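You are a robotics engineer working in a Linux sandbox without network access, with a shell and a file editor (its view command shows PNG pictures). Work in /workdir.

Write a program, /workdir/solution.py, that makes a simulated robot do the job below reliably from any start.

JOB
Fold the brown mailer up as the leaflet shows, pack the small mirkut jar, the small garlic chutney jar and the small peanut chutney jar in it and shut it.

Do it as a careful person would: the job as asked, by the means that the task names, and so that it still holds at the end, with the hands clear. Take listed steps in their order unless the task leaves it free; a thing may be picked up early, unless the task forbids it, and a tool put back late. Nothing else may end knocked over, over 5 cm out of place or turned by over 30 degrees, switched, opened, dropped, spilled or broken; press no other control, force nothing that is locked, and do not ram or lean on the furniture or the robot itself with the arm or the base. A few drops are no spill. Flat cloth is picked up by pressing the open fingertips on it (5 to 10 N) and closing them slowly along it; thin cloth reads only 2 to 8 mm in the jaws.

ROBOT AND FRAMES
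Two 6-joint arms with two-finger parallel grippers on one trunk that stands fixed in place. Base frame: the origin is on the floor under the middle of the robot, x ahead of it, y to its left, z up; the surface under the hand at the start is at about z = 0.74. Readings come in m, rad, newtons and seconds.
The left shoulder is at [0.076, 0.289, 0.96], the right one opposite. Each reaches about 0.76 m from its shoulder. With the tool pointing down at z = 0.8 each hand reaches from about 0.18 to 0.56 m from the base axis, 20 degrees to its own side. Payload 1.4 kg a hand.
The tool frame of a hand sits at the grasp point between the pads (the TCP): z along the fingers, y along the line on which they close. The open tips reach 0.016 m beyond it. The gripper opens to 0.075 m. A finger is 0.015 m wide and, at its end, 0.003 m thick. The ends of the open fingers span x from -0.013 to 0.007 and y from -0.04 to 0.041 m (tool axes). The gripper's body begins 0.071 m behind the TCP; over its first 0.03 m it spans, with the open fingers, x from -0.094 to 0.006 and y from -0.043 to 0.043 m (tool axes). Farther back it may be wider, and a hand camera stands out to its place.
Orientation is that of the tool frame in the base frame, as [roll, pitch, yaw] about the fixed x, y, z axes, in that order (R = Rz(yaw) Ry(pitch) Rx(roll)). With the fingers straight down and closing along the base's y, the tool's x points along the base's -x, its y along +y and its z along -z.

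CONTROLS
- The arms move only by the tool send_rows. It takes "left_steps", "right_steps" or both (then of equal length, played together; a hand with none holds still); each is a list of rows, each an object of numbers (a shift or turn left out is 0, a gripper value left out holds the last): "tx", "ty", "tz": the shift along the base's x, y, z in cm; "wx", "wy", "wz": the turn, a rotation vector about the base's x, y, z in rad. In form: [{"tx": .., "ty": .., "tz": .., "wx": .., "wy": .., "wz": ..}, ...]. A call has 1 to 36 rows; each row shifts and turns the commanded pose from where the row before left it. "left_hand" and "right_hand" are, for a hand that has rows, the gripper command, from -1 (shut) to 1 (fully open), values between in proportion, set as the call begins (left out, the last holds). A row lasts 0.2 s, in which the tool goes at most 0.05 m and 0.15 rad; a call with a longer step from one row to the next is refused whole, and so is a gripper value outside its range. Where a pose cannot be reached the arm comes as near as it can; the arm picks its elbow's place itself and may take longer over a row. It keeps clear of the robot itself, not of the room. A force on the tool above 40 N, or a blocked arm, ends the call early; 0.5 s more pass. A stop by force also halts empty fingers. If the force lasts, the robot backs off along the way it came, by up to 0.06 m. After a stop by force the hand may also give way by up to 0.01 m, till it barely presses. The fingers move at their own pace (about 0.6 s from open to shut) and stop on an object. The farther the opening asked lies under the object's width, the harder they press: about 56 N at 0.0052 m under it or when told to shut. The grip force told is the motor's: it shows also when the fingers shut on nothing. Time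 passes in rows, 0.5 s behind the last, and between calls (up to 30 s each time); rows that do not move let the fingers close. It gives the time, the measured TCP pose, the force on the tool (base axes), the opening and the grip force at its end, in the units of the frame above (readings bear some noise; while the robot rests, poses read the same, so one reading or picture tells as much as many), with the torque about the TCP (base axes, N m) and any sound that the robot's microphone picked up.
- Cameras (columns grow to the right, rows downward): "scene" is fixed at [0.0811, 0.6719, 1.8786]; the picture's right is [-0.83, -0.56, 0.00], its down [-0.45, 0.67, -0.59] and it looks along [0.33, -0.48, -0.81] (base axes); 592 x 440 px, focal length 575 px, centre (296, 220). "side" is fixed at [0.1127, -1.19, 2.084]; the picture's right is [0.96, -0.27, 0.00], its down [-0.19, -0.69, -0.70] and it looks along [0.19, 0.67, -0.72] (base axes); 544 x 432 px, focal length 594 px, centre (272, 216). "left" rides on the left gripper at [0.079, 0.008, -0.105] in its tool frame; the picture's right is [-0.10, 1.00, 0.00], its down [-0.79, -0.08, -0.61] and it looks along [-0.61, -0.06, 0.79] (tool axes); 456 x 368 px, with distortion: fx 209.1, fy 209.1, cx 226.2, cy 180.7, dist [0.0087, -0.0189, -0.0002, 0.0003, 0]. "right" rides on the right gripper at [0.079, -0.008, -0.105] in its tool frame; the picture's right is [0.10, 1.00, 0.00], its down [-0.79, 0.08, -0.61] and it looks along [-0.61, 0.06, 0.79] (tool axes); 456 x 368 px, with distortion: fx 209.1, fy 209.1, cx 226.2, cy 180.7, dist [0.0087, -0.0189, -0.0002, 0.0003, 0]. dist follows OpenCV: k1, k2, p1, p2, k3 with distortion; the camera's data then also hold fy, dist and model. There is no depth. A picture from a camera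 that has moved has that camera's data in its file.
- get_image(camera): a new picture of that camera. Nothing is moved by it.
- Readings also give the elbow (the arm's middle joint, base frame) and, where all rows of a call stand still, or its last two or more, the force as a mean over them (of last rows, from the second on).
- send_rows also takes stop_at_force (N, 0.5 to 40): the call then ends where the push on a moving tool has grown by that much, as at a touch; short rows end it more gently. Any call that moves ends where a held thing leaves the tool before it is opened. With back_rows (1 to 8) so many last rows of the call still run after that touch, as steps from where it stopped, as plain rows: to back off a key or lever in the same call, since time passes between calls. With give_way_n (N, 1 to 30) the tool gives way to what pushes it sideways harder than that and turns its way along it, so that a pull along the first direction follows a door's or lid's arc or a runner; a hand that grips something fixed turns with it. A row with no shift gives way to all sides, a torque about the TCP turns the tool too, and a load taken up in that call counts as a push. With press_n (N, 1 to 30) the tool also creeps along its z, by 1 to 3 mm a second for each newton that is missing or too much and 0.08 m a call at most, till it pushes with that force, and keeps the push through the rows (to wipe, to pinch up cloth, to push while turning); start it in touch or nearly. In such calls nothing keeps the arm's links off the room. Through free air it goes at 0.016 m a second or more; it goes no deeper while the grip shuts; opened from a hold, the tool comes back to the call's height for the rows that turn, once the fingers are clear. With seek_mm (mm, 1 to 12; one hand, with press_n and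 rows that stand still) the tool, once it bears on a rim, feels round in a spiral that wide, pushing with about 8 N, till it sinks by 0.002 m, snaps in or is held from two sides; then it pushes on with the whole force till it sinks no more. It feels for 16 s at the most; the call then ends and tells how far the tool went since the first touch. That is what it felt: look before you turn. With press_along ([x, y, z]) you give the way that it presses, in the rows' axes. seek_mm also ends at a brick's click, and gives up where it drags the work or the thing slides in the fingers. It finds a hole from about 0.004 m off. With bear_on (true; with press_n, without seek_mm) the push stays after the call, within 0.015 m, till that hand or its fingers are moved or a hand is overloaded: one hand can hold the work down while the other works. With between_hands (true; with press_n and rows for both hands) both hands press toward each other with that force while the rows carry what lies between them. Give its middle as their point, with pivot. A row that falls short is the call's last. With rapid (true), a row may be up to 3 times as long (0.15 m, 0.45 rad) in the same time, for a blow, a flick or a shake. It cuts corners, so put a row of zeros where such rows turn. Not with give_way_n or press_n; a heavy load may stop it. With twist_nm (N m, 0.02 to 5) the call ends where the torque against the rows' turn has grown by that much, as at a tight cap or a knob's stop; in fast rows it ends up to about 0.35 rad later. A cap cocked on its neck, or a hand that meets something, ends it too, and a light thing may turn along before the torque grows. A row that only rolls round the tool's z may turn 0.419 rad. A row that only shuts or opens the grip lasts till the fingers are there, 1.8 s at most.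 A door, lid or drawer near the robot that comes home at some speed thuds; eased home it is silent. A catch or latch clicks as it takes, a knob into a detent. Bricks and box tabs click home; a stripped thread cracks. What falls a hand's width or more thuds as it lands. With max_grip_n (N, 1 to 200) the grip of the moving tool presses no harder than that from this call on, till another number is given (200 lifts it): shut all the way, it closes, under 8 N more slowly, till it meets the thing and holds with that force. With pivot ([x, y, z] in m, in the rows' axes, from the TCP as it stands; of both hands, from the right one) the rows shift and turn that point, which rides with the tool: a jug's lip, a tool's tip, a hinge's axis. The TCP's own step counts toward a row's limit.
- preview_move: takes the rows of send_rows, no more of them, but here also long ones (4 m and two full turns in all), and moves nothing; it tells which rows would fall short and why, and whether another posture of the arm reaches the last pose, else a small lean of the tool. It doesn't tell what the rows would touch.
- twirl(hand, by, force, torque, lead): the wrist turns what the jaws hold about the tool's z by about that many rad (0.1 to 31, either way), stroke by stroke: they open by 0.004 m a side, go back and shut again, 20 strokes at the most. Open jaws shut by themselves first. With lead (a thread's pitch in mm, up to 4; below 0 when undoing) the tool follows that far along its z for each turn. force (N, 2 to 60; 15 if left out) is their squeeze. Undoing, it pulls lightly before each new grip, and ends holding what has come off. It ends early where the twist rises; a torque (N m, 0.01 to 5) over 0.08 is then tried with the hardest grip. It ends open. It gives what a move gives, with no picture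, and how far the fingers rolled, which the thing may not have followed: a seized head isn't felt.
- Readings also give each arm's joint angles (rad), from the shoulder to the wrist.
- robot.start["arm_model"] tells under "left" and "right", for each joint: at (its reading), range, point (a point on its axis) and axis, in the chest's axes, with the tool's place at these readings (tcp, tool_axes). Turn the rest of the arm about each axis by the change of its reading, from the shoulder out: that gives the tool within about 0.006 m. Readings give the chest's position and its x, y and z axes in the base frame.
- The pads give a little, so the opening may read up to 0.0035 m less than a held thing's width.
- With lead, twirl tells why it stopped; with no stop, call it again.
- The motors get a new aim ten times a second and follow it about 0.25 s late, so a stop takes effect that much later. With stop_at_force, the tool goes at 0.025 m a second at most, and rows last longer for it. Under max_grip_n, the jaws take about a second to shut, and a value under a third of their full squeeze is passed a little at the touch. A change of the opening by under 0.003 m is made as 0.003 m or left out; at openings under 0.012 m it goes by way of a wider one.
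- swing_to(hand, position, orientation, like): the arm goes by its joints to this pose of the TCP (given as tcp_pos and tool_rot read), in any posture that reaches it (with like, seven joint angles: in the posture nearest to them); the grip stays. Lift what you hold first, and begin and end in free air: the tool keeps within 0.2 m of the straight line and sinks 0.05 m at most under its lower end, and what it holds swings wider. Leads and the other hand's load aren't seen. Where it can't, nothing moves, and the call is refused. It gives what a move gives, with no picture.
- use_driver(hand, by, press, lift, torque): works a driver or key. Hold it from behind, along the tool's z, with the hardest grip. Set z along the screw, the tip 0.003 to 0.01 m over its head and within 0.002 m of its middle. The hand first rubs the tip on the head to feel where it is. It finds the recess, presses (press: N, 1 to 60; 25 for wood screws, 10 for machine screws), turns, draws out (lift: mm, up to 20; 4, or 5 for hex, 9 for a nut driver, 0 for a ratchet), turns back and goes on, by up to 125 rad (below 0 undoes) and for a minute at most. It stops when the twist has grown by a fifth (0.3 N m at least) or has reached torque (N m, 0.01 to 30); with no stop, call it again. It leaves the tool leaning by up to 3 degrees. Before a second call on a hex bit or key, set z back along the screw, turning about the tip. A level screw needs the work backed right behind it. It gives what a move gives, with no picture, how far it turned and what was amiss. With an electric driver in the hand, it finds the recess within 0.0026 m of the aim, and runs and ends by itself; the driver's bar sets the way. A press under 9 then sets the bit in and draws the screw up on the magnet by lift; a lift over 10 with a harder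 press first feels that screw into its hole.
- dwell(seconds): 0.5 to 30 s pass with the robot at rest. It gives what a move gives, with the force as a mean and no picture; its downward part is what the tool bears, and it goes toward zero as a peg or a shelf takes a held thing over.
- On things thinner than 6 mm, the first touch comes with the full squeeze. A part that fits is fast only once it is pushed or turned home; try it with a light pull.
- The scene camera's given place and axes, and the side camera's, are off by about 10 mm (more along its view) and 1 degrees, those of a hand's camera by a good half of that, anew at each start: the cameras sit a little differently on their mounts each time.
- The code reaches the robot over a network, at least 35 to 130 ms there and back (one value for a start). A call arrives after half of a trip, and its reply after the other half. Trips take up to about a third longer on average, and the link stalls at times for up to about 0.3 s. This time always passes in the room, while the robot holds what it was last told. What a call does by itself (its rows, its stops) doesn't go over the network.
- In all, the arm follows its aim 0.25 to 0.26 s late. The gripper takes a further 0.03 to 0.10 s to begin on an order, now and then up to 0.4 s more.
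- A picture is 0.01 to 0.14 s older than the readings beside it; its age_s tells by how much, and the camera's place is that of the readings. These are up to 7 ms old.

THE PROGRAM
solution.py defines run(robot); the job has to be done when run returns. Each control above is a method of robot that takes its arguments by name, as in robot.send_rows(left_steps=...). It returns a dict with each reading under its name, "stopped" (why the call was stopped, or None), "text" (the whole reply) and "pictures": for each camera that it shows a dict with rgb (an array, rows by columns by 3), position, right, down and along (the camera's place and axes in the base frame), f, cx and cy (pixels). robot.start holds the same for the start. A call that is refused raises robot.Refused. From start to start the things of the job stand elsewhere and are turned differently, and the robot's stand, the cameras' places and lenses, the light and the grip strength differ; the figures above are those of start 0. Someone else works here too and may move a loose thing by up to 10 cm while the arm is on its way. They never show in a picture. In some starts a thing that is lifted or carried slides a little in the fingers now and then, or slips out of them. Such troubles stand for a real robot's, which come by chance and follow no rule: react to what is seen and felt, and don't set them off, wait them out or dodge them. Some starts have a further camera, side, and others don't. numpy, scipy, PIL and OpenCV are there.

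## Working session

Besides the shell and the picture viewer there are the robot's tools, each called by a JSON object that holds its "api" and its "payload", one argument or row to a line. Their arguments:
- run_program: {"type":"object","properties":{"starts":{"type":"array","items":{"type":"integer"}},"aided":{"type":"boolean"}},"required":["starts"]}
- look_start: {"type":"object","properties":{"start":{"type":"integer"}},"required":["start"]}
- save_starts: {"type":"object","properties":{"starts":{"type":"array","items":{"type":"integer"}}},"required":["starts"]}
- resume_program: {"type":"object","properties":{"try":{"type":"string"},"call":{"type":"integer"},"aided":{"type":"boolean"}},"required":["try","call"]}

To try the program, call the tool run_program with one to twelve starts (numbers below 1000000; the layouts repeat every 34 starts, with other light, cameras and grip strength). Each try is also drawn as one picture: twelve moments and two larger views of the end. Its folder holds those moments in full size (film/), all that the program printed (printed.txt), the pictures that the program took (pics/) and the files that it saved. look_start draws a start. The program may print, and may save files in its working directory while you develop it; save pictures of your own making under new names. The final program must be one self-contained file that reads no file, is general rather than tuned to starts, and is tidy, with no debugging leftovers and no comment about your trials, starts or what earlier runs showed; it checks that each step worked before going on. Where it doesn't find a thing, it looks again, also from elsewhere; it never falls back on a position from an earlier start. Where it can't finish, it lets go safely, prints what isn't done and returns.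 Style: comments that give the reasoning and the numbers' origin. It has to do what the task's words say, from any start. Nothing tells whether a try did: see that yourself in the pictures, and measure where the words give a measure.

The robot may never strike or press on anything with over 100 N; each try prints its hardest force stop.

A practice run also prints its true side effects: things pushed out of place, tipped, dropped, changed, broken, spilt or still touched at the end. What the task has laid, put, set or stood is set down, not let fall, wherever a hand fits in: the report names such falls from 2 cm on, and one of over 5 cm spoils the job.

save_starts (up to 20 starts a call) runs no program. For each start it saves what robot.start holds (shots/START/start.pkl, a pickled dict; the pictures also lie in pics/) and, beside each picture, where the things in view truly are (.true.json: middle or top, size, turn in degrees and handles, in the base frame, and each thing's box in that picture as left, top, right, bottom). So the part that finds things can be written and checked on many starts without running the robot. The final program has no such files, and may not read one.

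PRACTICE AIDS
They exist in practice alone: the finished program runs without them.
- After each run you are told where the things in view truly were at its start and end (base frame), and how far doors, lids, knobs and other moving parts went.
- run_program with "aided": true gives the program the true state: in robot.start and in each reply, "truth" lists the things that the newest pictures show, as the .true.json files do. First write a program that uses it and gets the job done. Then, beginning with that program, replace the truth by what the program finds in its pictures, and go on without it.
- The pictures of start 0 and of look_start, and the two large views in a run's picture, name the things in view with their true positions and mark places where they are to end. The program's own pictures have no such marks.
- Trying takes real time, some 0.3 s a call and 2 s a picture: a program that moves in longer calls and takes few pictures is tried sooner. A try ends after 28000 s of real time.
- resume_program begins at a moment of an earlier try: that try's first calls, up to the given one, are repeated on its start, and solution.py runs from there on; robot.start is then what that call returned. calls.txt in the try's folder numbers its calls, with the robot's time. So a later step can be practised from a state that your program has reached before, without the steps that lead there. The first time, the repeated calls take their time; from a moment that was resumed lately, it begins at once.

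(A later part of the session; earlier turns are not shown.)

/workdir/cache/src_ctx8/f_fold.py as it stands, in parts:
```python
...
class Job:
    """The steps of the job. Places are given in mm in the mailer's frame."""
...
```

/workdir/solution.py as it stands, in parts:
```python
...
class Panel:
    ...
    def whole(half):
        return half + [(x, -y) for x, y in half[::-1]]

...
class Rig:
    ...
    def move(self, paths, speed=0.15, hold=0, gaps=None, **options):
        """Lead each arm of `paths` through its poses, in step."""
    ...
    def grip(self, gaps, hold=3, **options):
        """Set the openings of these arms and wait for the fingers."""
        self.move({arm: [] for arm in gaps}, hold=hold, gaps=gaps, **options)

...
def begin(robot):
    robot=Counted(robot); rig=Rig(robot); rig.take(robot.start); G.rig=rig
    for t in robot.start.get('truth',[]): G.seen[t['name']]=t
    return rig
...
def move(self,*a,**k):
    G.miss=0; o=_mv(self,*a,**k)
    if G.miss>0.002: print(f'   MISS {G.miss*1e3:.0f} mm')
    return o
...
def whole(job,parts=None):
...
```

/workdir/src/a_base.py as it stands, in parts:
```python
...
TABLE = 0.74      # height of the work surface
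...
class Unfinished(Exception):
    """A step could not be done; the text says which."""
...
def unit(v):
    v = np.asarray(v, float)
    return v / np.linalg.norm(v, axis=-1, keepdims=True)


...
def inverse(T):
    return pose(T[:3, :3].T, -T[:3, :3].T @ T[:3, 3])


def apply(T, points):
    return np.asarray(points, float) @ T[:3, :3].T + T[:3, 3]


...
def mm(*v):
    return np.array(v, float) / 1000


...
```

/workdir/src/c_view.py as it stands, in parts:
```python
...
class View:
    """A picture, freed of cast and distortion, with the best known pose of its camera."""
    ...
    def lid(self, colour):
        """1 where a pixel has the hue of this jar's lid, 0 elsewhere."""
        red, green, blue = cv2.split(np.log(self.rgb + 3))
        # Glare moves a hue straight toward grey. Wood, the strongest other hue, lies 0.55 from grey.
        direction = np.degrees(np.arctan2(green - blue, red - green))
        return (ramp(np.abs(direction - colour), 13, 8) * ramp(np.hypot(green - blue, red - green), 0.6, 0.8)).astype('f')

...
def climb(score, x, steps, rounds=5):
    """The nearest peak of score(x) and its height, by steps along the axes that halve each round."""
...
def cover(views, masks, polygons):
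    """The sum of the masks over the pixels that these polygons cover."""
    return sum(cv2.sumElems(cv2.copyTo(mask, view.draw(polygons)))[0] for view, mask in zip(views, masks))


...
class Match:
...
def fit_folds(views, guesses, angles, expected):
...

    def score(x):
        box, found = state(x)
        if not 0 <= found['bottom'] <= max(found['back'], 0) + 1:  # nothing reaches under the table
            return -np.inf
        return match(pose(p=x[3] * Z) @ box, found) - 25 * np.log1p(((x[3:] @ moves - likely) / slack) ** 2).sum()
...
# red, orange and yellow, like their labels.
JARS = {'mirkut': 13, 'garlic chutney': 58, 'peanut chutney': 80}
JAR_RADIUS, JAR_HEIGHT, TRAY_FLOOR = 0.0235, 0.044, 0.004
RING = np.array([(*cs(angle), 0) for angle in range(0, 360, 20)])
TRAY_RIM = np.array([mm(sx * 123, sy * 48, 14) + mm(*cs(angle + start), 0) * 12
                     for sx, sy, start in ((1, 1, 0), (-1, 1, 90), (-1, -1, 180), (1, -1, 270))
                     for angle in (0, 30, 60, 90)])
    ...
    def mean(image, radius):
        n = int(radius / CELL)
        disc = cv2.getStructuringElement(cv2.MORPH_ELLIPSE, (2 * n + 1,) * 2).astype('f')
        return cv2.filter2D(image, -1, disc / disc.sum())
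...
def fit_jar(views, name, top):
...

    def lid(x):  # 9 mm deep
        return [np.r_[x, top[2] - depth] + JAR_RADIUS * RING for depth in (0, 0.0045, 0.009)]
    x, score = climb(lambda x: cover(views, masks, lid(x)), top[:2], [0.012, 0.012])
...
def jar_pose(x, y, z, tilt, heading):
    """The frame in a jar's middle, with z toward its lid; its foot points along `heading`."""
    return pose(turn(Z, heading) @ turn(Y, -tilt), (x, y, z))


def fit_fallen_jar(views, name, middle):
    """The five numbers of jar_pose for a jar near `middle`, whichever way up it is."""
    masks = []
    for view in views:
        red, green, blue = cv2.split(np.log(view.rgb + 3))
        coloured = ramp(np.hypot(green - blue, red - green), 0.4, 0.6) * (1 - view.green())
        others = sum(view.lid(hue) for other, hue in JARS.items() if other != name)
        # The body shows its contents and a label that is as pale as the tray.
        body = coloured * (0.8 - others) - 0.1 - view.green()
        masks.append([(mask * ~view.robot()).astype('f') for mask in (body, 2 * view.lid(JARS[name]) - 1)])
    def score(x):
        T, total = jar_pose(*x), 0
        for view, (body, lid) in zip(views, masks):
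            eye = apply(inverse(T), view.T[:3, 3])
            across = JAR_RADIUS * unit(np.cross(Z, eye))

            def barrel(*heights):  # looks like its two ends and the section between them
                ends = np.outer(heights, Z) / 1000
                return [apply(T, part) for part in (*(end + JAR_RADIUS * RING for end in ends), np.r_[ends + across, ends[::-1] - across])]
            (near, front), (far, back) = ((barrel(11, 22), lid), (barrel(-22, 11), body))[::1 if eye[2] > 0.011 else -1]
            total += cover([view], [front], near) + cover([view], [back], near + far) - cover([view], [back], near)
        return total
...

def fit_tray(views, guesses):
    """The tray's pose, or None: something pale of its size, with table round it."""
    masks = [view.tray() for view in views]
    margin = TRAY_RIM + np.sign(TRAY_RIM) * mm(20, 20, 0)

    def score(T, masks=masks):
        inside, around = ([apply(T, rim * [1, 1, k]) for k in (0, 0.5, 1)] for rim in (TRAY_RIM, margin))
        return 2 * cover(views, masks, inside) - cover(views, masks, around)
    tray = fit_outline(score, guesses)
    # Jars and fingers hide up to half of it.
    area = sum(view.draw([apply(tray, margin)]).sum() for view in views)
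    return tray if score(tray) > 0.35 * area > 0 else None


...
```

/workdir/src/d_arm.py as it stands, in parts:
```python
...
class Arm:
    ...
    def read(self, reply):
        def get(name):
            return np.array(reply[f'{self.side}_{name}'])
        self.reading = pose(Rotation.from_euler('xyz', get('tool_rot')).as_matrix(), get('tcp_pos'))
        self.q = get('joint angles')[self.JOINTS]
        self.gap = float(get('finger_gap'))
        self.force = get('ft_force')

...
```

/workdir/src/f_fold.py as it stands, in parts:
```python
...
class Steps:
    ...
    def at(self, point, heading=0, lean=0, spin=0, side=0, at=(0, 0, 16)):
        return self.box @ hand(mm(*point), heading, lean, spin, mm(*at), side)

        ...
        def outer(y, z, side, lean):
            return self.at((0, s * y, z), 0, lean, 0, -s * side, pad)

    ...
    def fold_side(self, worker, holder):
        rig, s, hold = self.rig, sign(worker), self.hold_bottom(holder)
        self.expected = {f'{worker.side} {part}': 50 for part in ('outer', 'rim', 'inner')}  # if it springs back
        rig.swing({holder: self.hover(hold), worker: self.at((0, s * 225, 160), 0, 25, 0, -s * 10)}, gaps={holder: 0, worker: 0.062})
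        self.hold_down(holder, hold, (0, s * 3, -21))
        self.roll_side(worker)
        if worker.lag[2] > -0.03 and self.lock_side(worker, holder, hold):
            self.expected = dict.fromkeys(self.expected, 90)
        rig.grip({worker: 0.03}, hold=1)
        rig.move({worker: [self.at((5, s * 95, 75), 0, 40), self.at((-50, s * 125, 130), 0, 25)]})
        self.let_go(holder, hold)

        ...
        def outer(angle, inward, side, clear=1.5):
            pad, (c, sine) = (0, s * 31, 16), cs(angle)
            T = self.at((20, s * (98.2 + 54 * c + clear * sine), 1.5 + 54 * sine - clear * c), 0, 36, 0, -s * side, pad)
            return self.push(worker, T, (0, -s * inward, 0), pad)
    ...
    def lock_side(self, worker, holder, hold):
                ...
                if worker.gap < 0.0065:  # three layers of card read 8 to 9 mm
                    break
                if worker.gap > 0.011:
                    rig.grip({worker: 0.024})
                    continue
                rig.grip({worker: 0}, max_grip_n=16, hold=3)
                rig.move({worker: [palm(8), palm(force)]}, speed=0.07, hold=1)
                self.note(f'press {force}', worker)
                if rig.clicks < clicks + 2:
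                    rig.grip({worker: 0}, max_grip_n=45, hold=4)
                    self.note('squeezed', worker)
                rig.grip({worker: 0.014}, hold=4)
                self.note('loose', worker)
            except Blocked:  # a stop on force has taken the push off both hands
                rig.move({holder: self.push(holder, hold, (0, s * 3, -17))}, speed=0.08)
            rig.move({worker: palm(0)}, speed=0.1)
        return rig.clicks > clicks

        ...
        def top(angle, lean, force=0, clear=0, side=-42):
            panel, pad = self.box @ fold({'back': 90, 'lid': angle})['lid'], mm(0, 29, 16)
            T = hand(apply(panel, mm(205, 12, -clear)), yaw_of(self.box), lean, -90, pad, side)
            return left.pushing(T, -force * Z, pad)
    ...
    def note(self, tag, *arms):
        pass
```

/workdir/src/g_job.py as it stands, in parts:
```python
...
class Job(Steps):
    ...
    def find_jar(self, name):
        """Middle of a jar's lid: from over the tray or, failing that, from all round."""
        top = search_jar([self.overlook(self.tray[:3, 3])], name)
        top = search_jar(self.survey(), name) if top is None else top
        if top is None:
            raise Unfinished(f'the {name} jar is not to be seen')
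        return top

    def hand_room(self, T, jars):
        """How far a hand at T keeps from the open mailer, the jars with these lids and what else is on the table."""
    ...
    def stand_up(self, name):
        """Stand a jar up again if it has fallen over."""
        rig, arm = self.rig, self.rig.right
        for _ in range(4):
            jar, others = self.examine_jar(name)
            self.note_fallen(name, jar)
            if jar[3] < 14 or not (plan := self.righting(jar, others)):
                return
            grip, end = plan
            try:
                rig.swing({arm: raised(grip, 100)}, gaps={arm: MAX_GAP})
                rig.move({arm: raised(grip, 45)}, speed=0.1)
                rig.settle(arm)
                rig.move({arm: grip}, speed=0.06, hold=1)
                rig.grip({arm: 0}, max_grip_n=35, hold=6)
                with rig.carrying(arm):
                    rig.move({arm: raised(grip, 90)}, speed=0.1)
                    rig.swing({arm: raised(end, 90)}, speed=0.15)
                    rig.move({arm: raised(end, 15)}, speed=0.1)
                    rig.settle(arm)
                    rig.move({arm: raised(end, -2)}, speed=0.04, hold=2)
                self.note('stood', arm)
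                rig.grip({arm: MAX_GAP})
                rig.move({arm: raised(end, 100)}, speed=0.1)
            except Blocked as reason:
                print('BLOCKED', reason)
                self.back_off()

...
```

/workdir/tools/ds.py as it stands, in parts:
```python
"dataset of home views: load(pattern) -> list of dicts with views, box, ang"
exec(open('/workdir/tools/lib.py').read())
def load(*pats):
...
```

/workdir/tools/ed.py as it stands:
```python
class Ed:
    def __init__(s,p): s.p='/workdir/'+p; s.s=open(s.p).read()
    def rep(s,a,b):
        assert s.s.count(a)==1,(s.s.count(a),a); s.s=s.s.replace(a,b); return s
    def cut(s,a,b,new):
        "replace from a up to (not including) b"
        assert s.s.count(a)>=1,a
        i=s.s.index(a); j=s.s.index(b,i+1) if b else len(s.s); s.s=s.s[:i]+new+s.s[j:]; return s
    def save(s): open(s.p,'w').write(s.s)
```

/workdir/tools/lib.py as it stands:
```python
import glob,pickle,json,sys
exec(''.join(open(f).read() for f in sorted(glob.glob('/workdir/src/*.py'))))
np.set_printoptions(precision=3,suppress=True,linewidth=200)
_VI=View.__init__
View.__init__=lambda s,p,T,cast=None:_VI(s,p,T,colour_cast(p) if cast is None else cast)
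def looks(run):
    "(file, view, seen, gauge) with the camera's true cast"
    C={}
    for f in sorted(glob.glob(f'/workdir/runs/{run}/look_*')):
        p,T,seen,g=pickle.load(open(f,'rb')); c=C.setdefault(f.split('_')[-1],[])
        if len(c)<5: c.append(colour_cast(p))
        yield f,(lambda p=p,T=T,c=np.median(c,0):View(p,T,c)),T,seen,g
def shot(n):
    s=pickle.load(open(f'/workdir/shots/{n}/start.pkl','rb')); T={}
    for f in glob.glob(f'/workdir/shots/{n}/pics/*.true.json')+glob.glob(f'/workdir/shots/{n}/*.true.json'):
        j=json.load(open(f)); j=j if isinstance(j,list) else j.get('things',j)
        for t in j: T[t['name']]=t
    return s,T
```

```bash
cd /workdir && grep -v '^$' runs/081_start48/printed.txt | grep -v "r tip" | cut -c1-150
```

```text
LOC [768] : (419,119,4) F89 B89 rfe90 lfe90 rbe90 lbe90 rO90 rT86 rI94 lO90 lT93 lI86
   jar err [-4.2  1.8  0. ]
   MISS 13 mm
TRIAL (0.4, -0.17) 0
   fallen [ 442. -175.  763.] [  75. -160.] ('err', array([ 6.2, -1.3,  0. ]), 'true tilt', 93, 'yaw', 106.0)
[830] stood: (429,106,0) y2 t0 
   fallen [402. -86. 763.] [100.  97.] ('err', array([1. , 2.8, 0. ]), 'true tilt', 93, 'yaw', -2.0)
[874] stood: (429,106,0) y2 t0 
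   fallen [ 404. -105.  763.] [ 2. -2.] ('err', array([1.4, 2.7, 1. ]), 'true tilt', 0, 'yaw', 172.0)
   jar err [-9.3 -3.5  4. ]
   MISS 13 mm
TRIAL (0.4, -0.17) 0
   fallen [ 434. -152.  763.] [  78. -160.] ('err', array([3.8, 2.8, 0. ]), 'true tilt', 93, 'yaw', 109.0)
[968] stood: (429,106,0) y2 t0 
   fallen [410. -99. 763.] [138. 135.] ('err', array([-0.2, -4.5,  0. ]), 'true tilt', 93, 'yaw', -2.0)
   extra {'stopped in row 5 (right hand)': 'the held thing left the tool; the commanded pose is now the measured one'}
   STOP stopped in row 5 (right hand): the held thing left the tool; the commanded pose is now the measured one
BLOCKED a hand was stopped: stopped in row 5 (right hand): the held thing left the tool; the commanded pose is now the measured one
   fallen [398. -86. 763.] [102. 100.] ('err', array([1.1, 1.9, 0. ]), 'true tilt', 93, 'yaw', -1.0)
[1054] stood: (429,106,0) y2 t0 
   fallen [ 408. -105.  763.] [ 10. -45.] ('err', array([4.5, 0.7, 1. ]), 'true tilt', 0, 'yaw', -113.0)
   jar err [-9.  -4.3  4. ]
TRIAL (0.4, -0.2) 70
   fallen [ 413. -172.  763.] [ 82. -88.] ('err', array([3.1, 4.5, 0. ]), 'true tilt', 93, 'yaw', -5.0)
[1154] stood: (429,106,0) y2 t0 
   fallen [411. -94. 763.] [105.  27.] ('err', array([3.8, 2.6, 0. ]), 'true tilt', 93, 'yaw', 120.0)
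[1193] stood: (429,106,0) y2 t0 
   fallen [400. -99. 763.] [100.  30.] ('err', array([2.6, 2.9, 0. ]), 'true tilt', 93, 'yaw', 121.0)
[1238] stood: (429,106,0) y2 t0 
   fallen [ 409. -109.  763.] [  2. -53.] ('err', array([3.3, 0.6, 1. ]), 'true tilt', 0, 'yaw', -9.0)
   jar err [-9.4 -5.4  4. ]
X a place is out of reach
no fit
   jar err [ 3.  11.3  3. ]
TRIAL (0.47, -0.33) -80
   fallen [ 477. -354.  763.] [170. 115.] ('err', array([ 2.4, -2.5,  1. ]), 'true tilt', 180, 'yaw', 154.0)
[1370] stood: (429,106,0) y2 t0 
   fallen [ 402. -100.  763.] [100. -55.] ('err', array([0.6, 1.8, 0. ]), 'true tilt', 93, 'yaw', 49.0)
[1413] stood: (429,106,0) y2 t0 
   fallen [ 402. -106.  763.] [100.  10.] ('err', array([ 2.5, -0.2,  0. ]), 'true tilt', 93, 'yaw', -177.0)
[1457] stood: (429,106,0) y2 t0 
   fallen [ 408. -105.  763.] [ 10. -15.] ('err', array([4.4, 1.7, 1. ]), 'true tilt', 0, 'yaw', -70.0)
   jar err [-9.6 -3.8  4. ]
X a place is out of reach
== trials call 1532
LOC [1520] : (419,119,4) 
```

```bash
cd /workdir; cat > /tmp/a.py <<'E'
exec(open('/workdir/tools/lib.py').read())
import inspect
d=pickle.load(open('/workdir/runs/076_start48/mark_pack_jar_g.pkl','rb')); cast=np.median(d[0]['casts']['right'],0); mount=d[1]['right']['mount']
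name='garlic chutney'; sets=[]; close=[]
for run in ('080','081'):
  cur=[]
  for f in sorted(glob.glob(f'/workdir/runs/{run}_start48/look*right.pkl')):
    p,T,seen,g=pickle.load(open(f,'rb')); t=seen.get('small garlic chutney jar')
    if not t: continue
    c=apply(g,np.array(t['centre'])); l=apply(mount@inverse(T),c)*1e3
    if np.hypot(l[0]+5,l[1])<28 and abs(l[2]-150)<25: cur.append((p,T))
    else: cur=[]
    if len(cur)==3: sets.append(([View(p,T,cast) for p,T in cur],c,t['tilt'])); cur=[]
    if l[2]<100 and abs(l[1])<25 and t['tilt']<3: close.append((View(p,T,cast),c))
print(len(sets),len(close))
src=open('/workdir/src/c_view.py').read(); src=src[src.index('def fit_fallen_jar'):src.index('def fit_tray')]
src=src.replace("def barrel(*heights):","def barrel(radius,*heights):").replace("across = JAR_RADIUS * unit","across = unit").replace("end + JAR_RADIUS * RING","end + radius * RING").replace("ends + across, ends[::-1] - across","ends + radius*across, ends[::-1] - radius*across").replace("barrel(11, 22)","barrel(RL,D,22)").replace("barrel(-22, 11)","barrel(RB,-22,D)").replace("> 0.011 else","> D/1e3 else")
exec(src)
for RL,RB,D in ((.0235,.0235,11),(.022,.0235,9),(.022,.022,11),(.022,.021,7),(.0235,.021,9)):
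    o=[fit_fallen_jar(v,name,c+[.005,-.005,0]) for v,c,t in sets]
    print(RL,RB,D,[round(x[3]-t) for x,(v,c,t) in zip(o,sets)], 'pos',np.round(np.mean([np.linalg.norm((x[:3]-c)[:2]) for x,(v,c,t) in zip(o,sets)])*1e3,1))
print([t for v,c,t in sets])
for R_,dep in ((.0235,.009),(.022,.012),(.023,.013)):
    o=[]
    for v,c in close:
        masks=[2*v.lid(58)-1]; top=c+.022*Z
        x,s=climb(lambda x:cover([v],masks,[np.r_[x,top[2]-k]+R_*RING for k in (0,dep/2,dep)]),top[:2],[.012,.012]); o.append(((x-top[:2])*1e3).round())
    print(R_,dep,*o)
E
python3 /tmp/a.py
```

```text
15 6
0.0235 0.0235 11 [0, -18, -3, 0, -18, 57, 57, 25, -8, 7, 17, 15, 4, 7, 10] pos 4.3
0.022 0.0235 9 [-5, -16, -3, 5, -18, 42, 12, 30, -8, 14, 7, 13, 12, 7, 20] pos 3.5
0.022 0.022 11 [-2, -18, 0, 5, -18, 37, 4, 18, -10, 7, 10, 0, 7, 7, 20] pos 2.7
0.022 0.021 7 [5, -13, 14, 2, -18, 17, 17, 20, -8, 10, 10, 15, 22, 7, 20] pos 3.2
0.0235 0.021 9 [5, -15, 14, 0, -13, 12, 17, 20, -10, 14, 12, 13, 17, 7, 20] pos 3.5
[20, 93, 93, 0, 93, 93, 93, 0, 93, 93, 93, 0, 93, 93, 0]
0.0235 0.009 [-5.  0.] [-4.  2.] [-6. -3.] [-6. -1.] [-7. -2.] [-6. -4.]
0.022 0.012 [-4.  0.] [-4.  2.] [-5. -2.] [-5. -2.] [-6. -2.] [-6. -2.]
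0.023 0.013 [-1.  0.] [-2.  2.] [-5.  0.] [-4. -1.] [-5. -1.] [-4. -1.]
```

```bash
cd /workdir && python3 - <<'E'
exec(open('/workdir/tools/ed.py').read())
Ed('src/c_view.py').cut('''    def score(x):
        T, total = jar_pose(*x), 0''','''def fit_tray(''','''    def score(x, tilt):
        T, total = jar_pose(*x[:3], tilt, x[3]), 0
        for view, (body, lid) in zip(views, masks):
            eye = apply(inverse(T), view.T[:3, 3])
            across, ring = mm(22) * unit(np.cross(Z, eye)), mm(22) * RING  # the clear glass doesn't show

            def barrel(*heights):  # looks like its two ends and the section between them
                ends = np.outer(mm(*heights), Z)
                return [apply(T, part) for part in (ends[0] + ring, ends[1] + ring, np.r_[ends + across, ends[::-1] - across])]
            (near, front), (far, back) = ((barrel(11, 22), lid), (barrel(-22, 11), body))[::1 if eye[2] > 0.011 else -1]
            total += cover([view], [front], near) + cover([view], [back], near + far) - cover([view], [back], near)
        return total
    starts = [(0, 0), (180, 0), *((90, heading) for heading in range(0, 360, 60))]
    (x, _), tilt = max(((climb(lambda x: score(x, tilt), [*middle, heading], [0.008, 0.008, 0.004, 20], 4), tilt)
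                        for tilt, heading in starts), key=lambda top: top[0][1])
    return np.r_[x[:2], np.clip(x[2], TABLE + 0.023, TABLE + 0.036), tilt, x[3]]


''').rep('near `middle`, whichever way up it is.','near `middle` that stands, lies or is upside down.').rep('''    def lid(x):  # 9 mm deep
        return [np.r_[x, top[2] - depth] + JAR_RADIUS * RING for depth in (0, 0.0045, 0.009)]''','''    def lid(x):  # 13 mm deep
        return [np.r_[x, top[2] - depth] + JAR_RADIUS * RING for depth in mm(0, 6.5, 13)]''').save()
Ed('src/g_job.py').rep("jar[3] < 14 or","jar[3] == 0 or").rep('''            raise Unfinished(f'the {name} jar is not to be seen')
        return top
''','''            raise Unfinished(f'the {name} jar is not to be seen')
        on_tray = (np.abs(apply(inverse(self.tray), top)[:2]) < TRAY_RIM.max(0)[:2]).all()
        return top if on_tray else top - TRAY_FLOOR * Z
''').save()
s=open('/tmp/a.py').read(); s=s[:s.index("src=open")].replace("sets.append(([View(p,T,cast) for p,T in cur],c,t['tilt']))","sets.append(([View(p,T,cast) for p,T in cur],c,t))")
open('/tmp/a.py','w').write(s+'''
import time;t0=time.time()
for v,c,t in sets:
    x=fit_fallen_jar(v,name,c+[.01,-.01,0]); print(t['tilt'],x[3],round((x[4]-t['yaw'])%180),((x[:3]-c)*1e3).round(),end=' | ')
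print(time.time()-t0)
''')
E
python3 /tmp/a.py; python3 tools/lg.py 076_start48 'fold_side_r' 'lift_side_l' | cut -c1-230 | head -40
```

```text
15 6
20 0.0 163 [ 5.  0. -6.] | 93 90.0 92 [4. 0. 0.] | 93 90.0 94 [0. 0. 0.] | 0 0.0 26 [1. 1. 1.] | 93 90.0 91 [2. 2. 0.] | 93 90.0 92 [2. 0. 0.] | 93 90.0 96 [2. 0. 0.] | 0 0.0 123 [2. 2. 1.] | 93 90.0 95 [2. 2. 0.] | 93 90.0 90 [2. 3. 0.] | 93 90.0 89 [2. 2. 0.] | 0 0.0 12 [2. 0. 1.] | 93 90.0 76 [-2.  3.  0.] | 93 90.0 4 [0. 0. 0.] | 0 0.0 88 [2. 0. 1.] | 15.71358036994934
##### 076_start48

== fold_side_r call 542
 extra {'the left forearm leant on something, up to 7 N': ''}
[606] astride: (427,109,0) y2 F=87 B=82 rfe=90 lfe=82 rbe=90 lbe=84 rO=90 rT=67 rI=41 L~3 r tip[25 -74 60] lag[-7 -2 -16] E[1 1 -3] g61.6
[607] down: (427,109,0) y2 F=87 B=82 rfe=90 lfe=82 rbe=90 lbe=84 rO=90 rT=70 rI=56 L~3 r tip[27 -73 45 ] lag[-5 -5 -16] E[2 0 -4] g50.1
[609] 34: (427,109,0) y2 F=87 B=82 rfe=90 lfe=82 rbe=90 lbe=84 rO=90 rT=72 rI=76 L~3 r tip[30 -82 36] lag[-5 -9 -15] E[2 -0 -3] g33.8
[614] low: (427,109,0) y2 F=87 B=83 rfe=89 lfe=82 rbe=89 lbe=84 rO=89 rT=75 rI=91 L~3 r tip[33 -88 24] lag[-1 -1 -2] E[2 1 -4] g22.3
[616] drawn: (427,109,1) y2 F=87 B=83 rfe=90 lfe=82 rbe=90 lbe=84 rO=90 rT=70 rI=110 L~3 r tip[32 -94 30] lag[20 13 33] E[-1 -0 6] g9.2
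[618] squeezed: (426,109,1) y2 F=87 B=83 rfe=90 lfe=82 rbe=90 lbe=84 rO=90 rT=70 rI=110 L~3 r tip[32 -94 30] lag[20 12 33] E[-1 -0 6] g8.5
[623] press 20: (426,109,0) y2 F=87 B=83 rfe=90 lfe=82 rbe=90 lbe=84 rO=90 rT=71 rI=109 L~3 r tip[28 -97 22] lag[-66 -54 -85 ] E[-3 -3 -11] g9.0
[625] squeezed: (426,109,0) y2 F=87 B=83 rfe=90 lfe=82 rbe=90 lbe=84 rO=90 rT=72 rI=108 L~3 r tip[28 -97 22] lag[-66 -54 -85] E[-3 -3 -10] g8.5
 STOP stopped in row 1 (right hand): the force on the tool passed its limit at 76 N (the readings are from after the stop)
[632] low: (429,106,0) y2 F=87 B=83 rfe=89 lfe=82 rbe=89 lbe=84 rO=89 rT=66 rI=100 L~3 r tip[30 -90 21] lag[2 0 1] E[2 1 -0] g23.7
[635] drawn: (429,105,1) y2 F=87 B=83 rfe=90 lfe=82 rbe=90 lbe=84 rO=90 rT=68 rI=112 L~3 r tip[30 -97 23] lag[22 15 39] E[-2 -0 8] g9.0
[637] squeezed: (429,105,1) y2 F=87 B=83 rfe=90 lfe=82 rbe=90 lbe=84 rO=90 rT=68 rI=112 L~3 r tip[30 -96 24] lag[22 15 39] E[-2 -0 8] g8.3
[642] press 22: (428,105,0) y1 F=87 B=83 rfe=90 lfe=82 rbe=90 lbe=84 rO=90 rT=71 rI=109 L~3 r tip[26 -101 14] lag[-71 -56 -84] E[-4 -3 -10] g9.0
[644] squeezed: (428,105,0) y1 F=87 B=83 rfe=90 lfe=82 rbe=90 lbe=84 rO=90 rT=71 rI=109 L~3 r tip[26 -101 14] lag[-71 -56 -84] E[-4 -3 -10] g8.5
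 extra {'heard': 'click, click'}
[646] loose: (428,105,0) y1 F=88 B=83 rfe=90 lfe=82 rbe=90 lbe=84 rO=90 rT=84 rI=96 L~3 r tip[25 -101 12] lag[-70 -56 -81] E[-4 -3 -10] g13.8
LOC [657] fold_side: (418,118,3) rfe90 rbe90>84 rO90 rT86>95 rI93
== lift_side_l call 618
```

```bash
cd /workdir && for r in 075_start35 075_start44 076_start47 076_start51 076_start55 076_start48; do echo "# $r"; python3 tools/lg.py $r 'fold_side_r' 'pack_jar_m' | grep -E "drawn|press|loose|STOP|click|squeezed" | sed -E 's/\[[0-9]+\] //; s/: \(.*([rl]) tip\[ *(-?[0-9]+) +(-?[0-9]+) +(-?[0-9]+).* g([0-9.]+)/ \1 z\4 g\5/; s/.*limit at ([0-9]+) N.*/STOP\1/; s/.*click.*/CLICK/; s/squeezed/sq/' | tr '\n' ';'; echo; done
```

```text
# 075_start35
drawn r z32 g21.8;sq r z33 g8.4;CLICK;press 20 r z24 g9.0;STOP46;drawn l z33 g23.2;sq l z33 g8.6;CLICK;press 20 l z22 g9.6;STOP57;
# 075_start44
drawn r z32 g19.8;sq r z34 g8.5;CLICK;press 20 r z23 g9.0;loose r z12 g15.0;drawn l z36 g21.7;sq l z38 g8.5;CLICK;press 20 l z24 g9.5;STOP40;
# 076_start47
drawn r z30 g18.7;sq r z31 g8.5;press 20 r z23 g9.0;sq r z23 g8.5;CLICK;loose r z13 g14.3;STOP40; STOP stopped in row 1 (left hand): the held thing left the tool;drawn l z36 g18.5;sq l z35 g8.5;CLICK;press 22 l z20 g9.2;loose l z17 g14.3;
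# 076_start51
drawn r z35 g19.8;sq r z37 g8.4;CLICK;press 20 r z22 g9.5;STOP40;drawn l z32 g23.2;sq l z33 g8.4;CLICK;press 20 l z19 g9.1;loose l z17 g14.1;
# 076_start55
drawn r z35 g19.9;sq r z37 g8.4;CLICK;press 20 r z27 g9.5;STOP43; STOP stopped in row 1 (left hand): the held thing left the tool;drawn l z34 g22.0;sq l z36 g8.8;CLICK;press 20 l z23 g9.1;STOP42;
# 076_start48
drawn r z30 g9.2;sq r z30 g8.5;press 20 r z22 g9.0;sq r z22 g8.5;STOP76;drawn r z23 g9.0;sq r z24 g8.3;press 22 r z14 g9.0;sq r z14 g8.5;CLICK;loose r z12 g13.8; STOP stopped in row 1 (left hand): the held thing left the tool;drawn l z34 g15.4;sq l z34 g8.5;CLICK;press 20 l z22 g9.2;loose l z14 g14.3;
```

```bash
cd /workdir && python3 - <<'E'
exec(open('/workdir/tools/ed.py').read())
Ed('src/f_fold.py').cut('''                if rig.clicks < clicks + 2:
                    rig.grip({worker: 0}, max_grip_n=45''','''            except Blocked:  # a stop on force''','''                # The tabs find their slots when the inner wall is pressed flat or when it is let go.
                # The grip eases by steps, or the palm would drop on the rim.
                for gap, squeeze in ((0, 45), (0, 10), (0, 5), (0.014, 45)):
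                    if rig.clicks < clicks + 2:
                        rig.grip({worker: gap}, max_grip_n=squeeze, hold=4)
                        self.note(f'eased {squeeze}', worker)
''').save()
E
tools/mk.sh <<'E'
def run(robot): whole(Job(begin(robot)))
E
python3 -c "import ast;ast.parse(open('/workdir/solution.py').read())" && python3 tools/dryall.py .365 .12 4 raise_front set_front raise_back 2>&1 | tail -20; cat tools/lg.py
```

```text
time 5.2
"lg.py RUN [from [to]] : short log; with from/to (regex) the full log between"
import sys,glob,re
for d in sorted(glob.glob(f'/workdir/runs/{sys.argv[1]}*')):
    L=[l.rstrip() for l in open(d+'/printed.txt') if l.strip()]; print('#####',d.split('/')[-1])
    if len(sys.argv)>2:
        i=next((k for k,l in enumerate(L) if re.search(sys.argv[2],l)),None)
        if i is None: continue
        j=next((k for k,l in enumerate(L) if k>i and len(sys.argv)>3 and re.search(sys.argv[3],l)),len(L)-1); o=''
        for l in L[i:j+1]:
            if l.startswith('   extra') and 'stopped in' in l: continue
            l=re.sub(r'\s+',' ',l).replace('[ ','[').replace('; the commanded pose is now the measured one','').replace(' t0','')
            l=re.sub(r'(lag\[[^]]*\])\[[^]]*\]',r'\1',l); l=re.sub(r'-?\d+\.\d*',lambda m:m.group(0) if l[m.start()-1]=='g' else f'{float(m.group(0)):.0f}',l) if ' tip[' in l else l
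            o+=('' if l.startswith((' l tip',' r tip')) else '\n')+l
        print(o); continue
    o=[]
    for l in L:
        l=re.sub(r'\s+',' ',l).replace('[ ','[').strip()
        if l.startswith('LOC'): l=re.sub(r'LOC \[(\d+)\] (\w*)[^:]*:',lambda m:f"\n{m[1]} {m[2].replace('fold_','')}",l); o.append(l)
        elif l.startswith('STOP'): o.append('<left>' if 'left the tool' in l else '<'+l[16:].split(';')[0][:70]+'>')
        elif l.startswith('extra') and 'out of reach' in l: o.append('<'+l[8:13]+l[l.index('(row'):][:60]+'>')
        elif l.startswith('extra') and 'heard' in l: o.append('<'+l.split("'heard': ")[1][:-1]+'>')
        elif l.startswith(('tray','mailer','jar err')):
            e=[abs(float(x)) for x in re.findall(r'-?\d+\.?\d*',l[l.index('err'):])]; o.append(l[0]+('' if max(e)<5 else l[l.index('err')+3:].replace(' ','',1) if max(e)<60 else '?'))
        elif l.startswith(('FAILED','DONE','cal ','jars','NOT','Not')): o.append(l.replace('array','')[:150])
        elif l.startswith('SHORT'): o.append('SHORT'+l[9]+('b' if 'body' in l else 'j' if 'joint' in l else '?'))
        elif l.startswith('BLOCKED'): o.append(l[:45])
        elif l.startswith(('DECK','CLOSE','LOW','MISS')) and (not o or o[-1][:3]!=l[:3]): o.append(' '.join(l.split()[:3]).replace(' mm',''))
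    print(' '.join(o))
```

```bash
cd /workdir && python3 - <<'E'
exec(open('/workdir/tools/ed.py').read())
Ed('src/f_fold.py').rep("        rig.grip({worker: 0.03}, hold=1)\n        rig.move({worker: [self.at((5","        rig.grip({worker: 0.03}, hold=1, max_grip_n=45)\n        rig.move({worker: [self.at((5").save()
E
tools/mk.sh <<'E'
def run(robot): whole(Job(begin(robot)))
E
python3 -c "import ast;ast.parse(open('/workdir/solution.py').read())"; rm -rf cache/src_ctx13; cp -r src cache/src_ctx13; df -h /workdir | tail -1
```

```text
/dev/vda        252G  4.0G   78G   5% /
```

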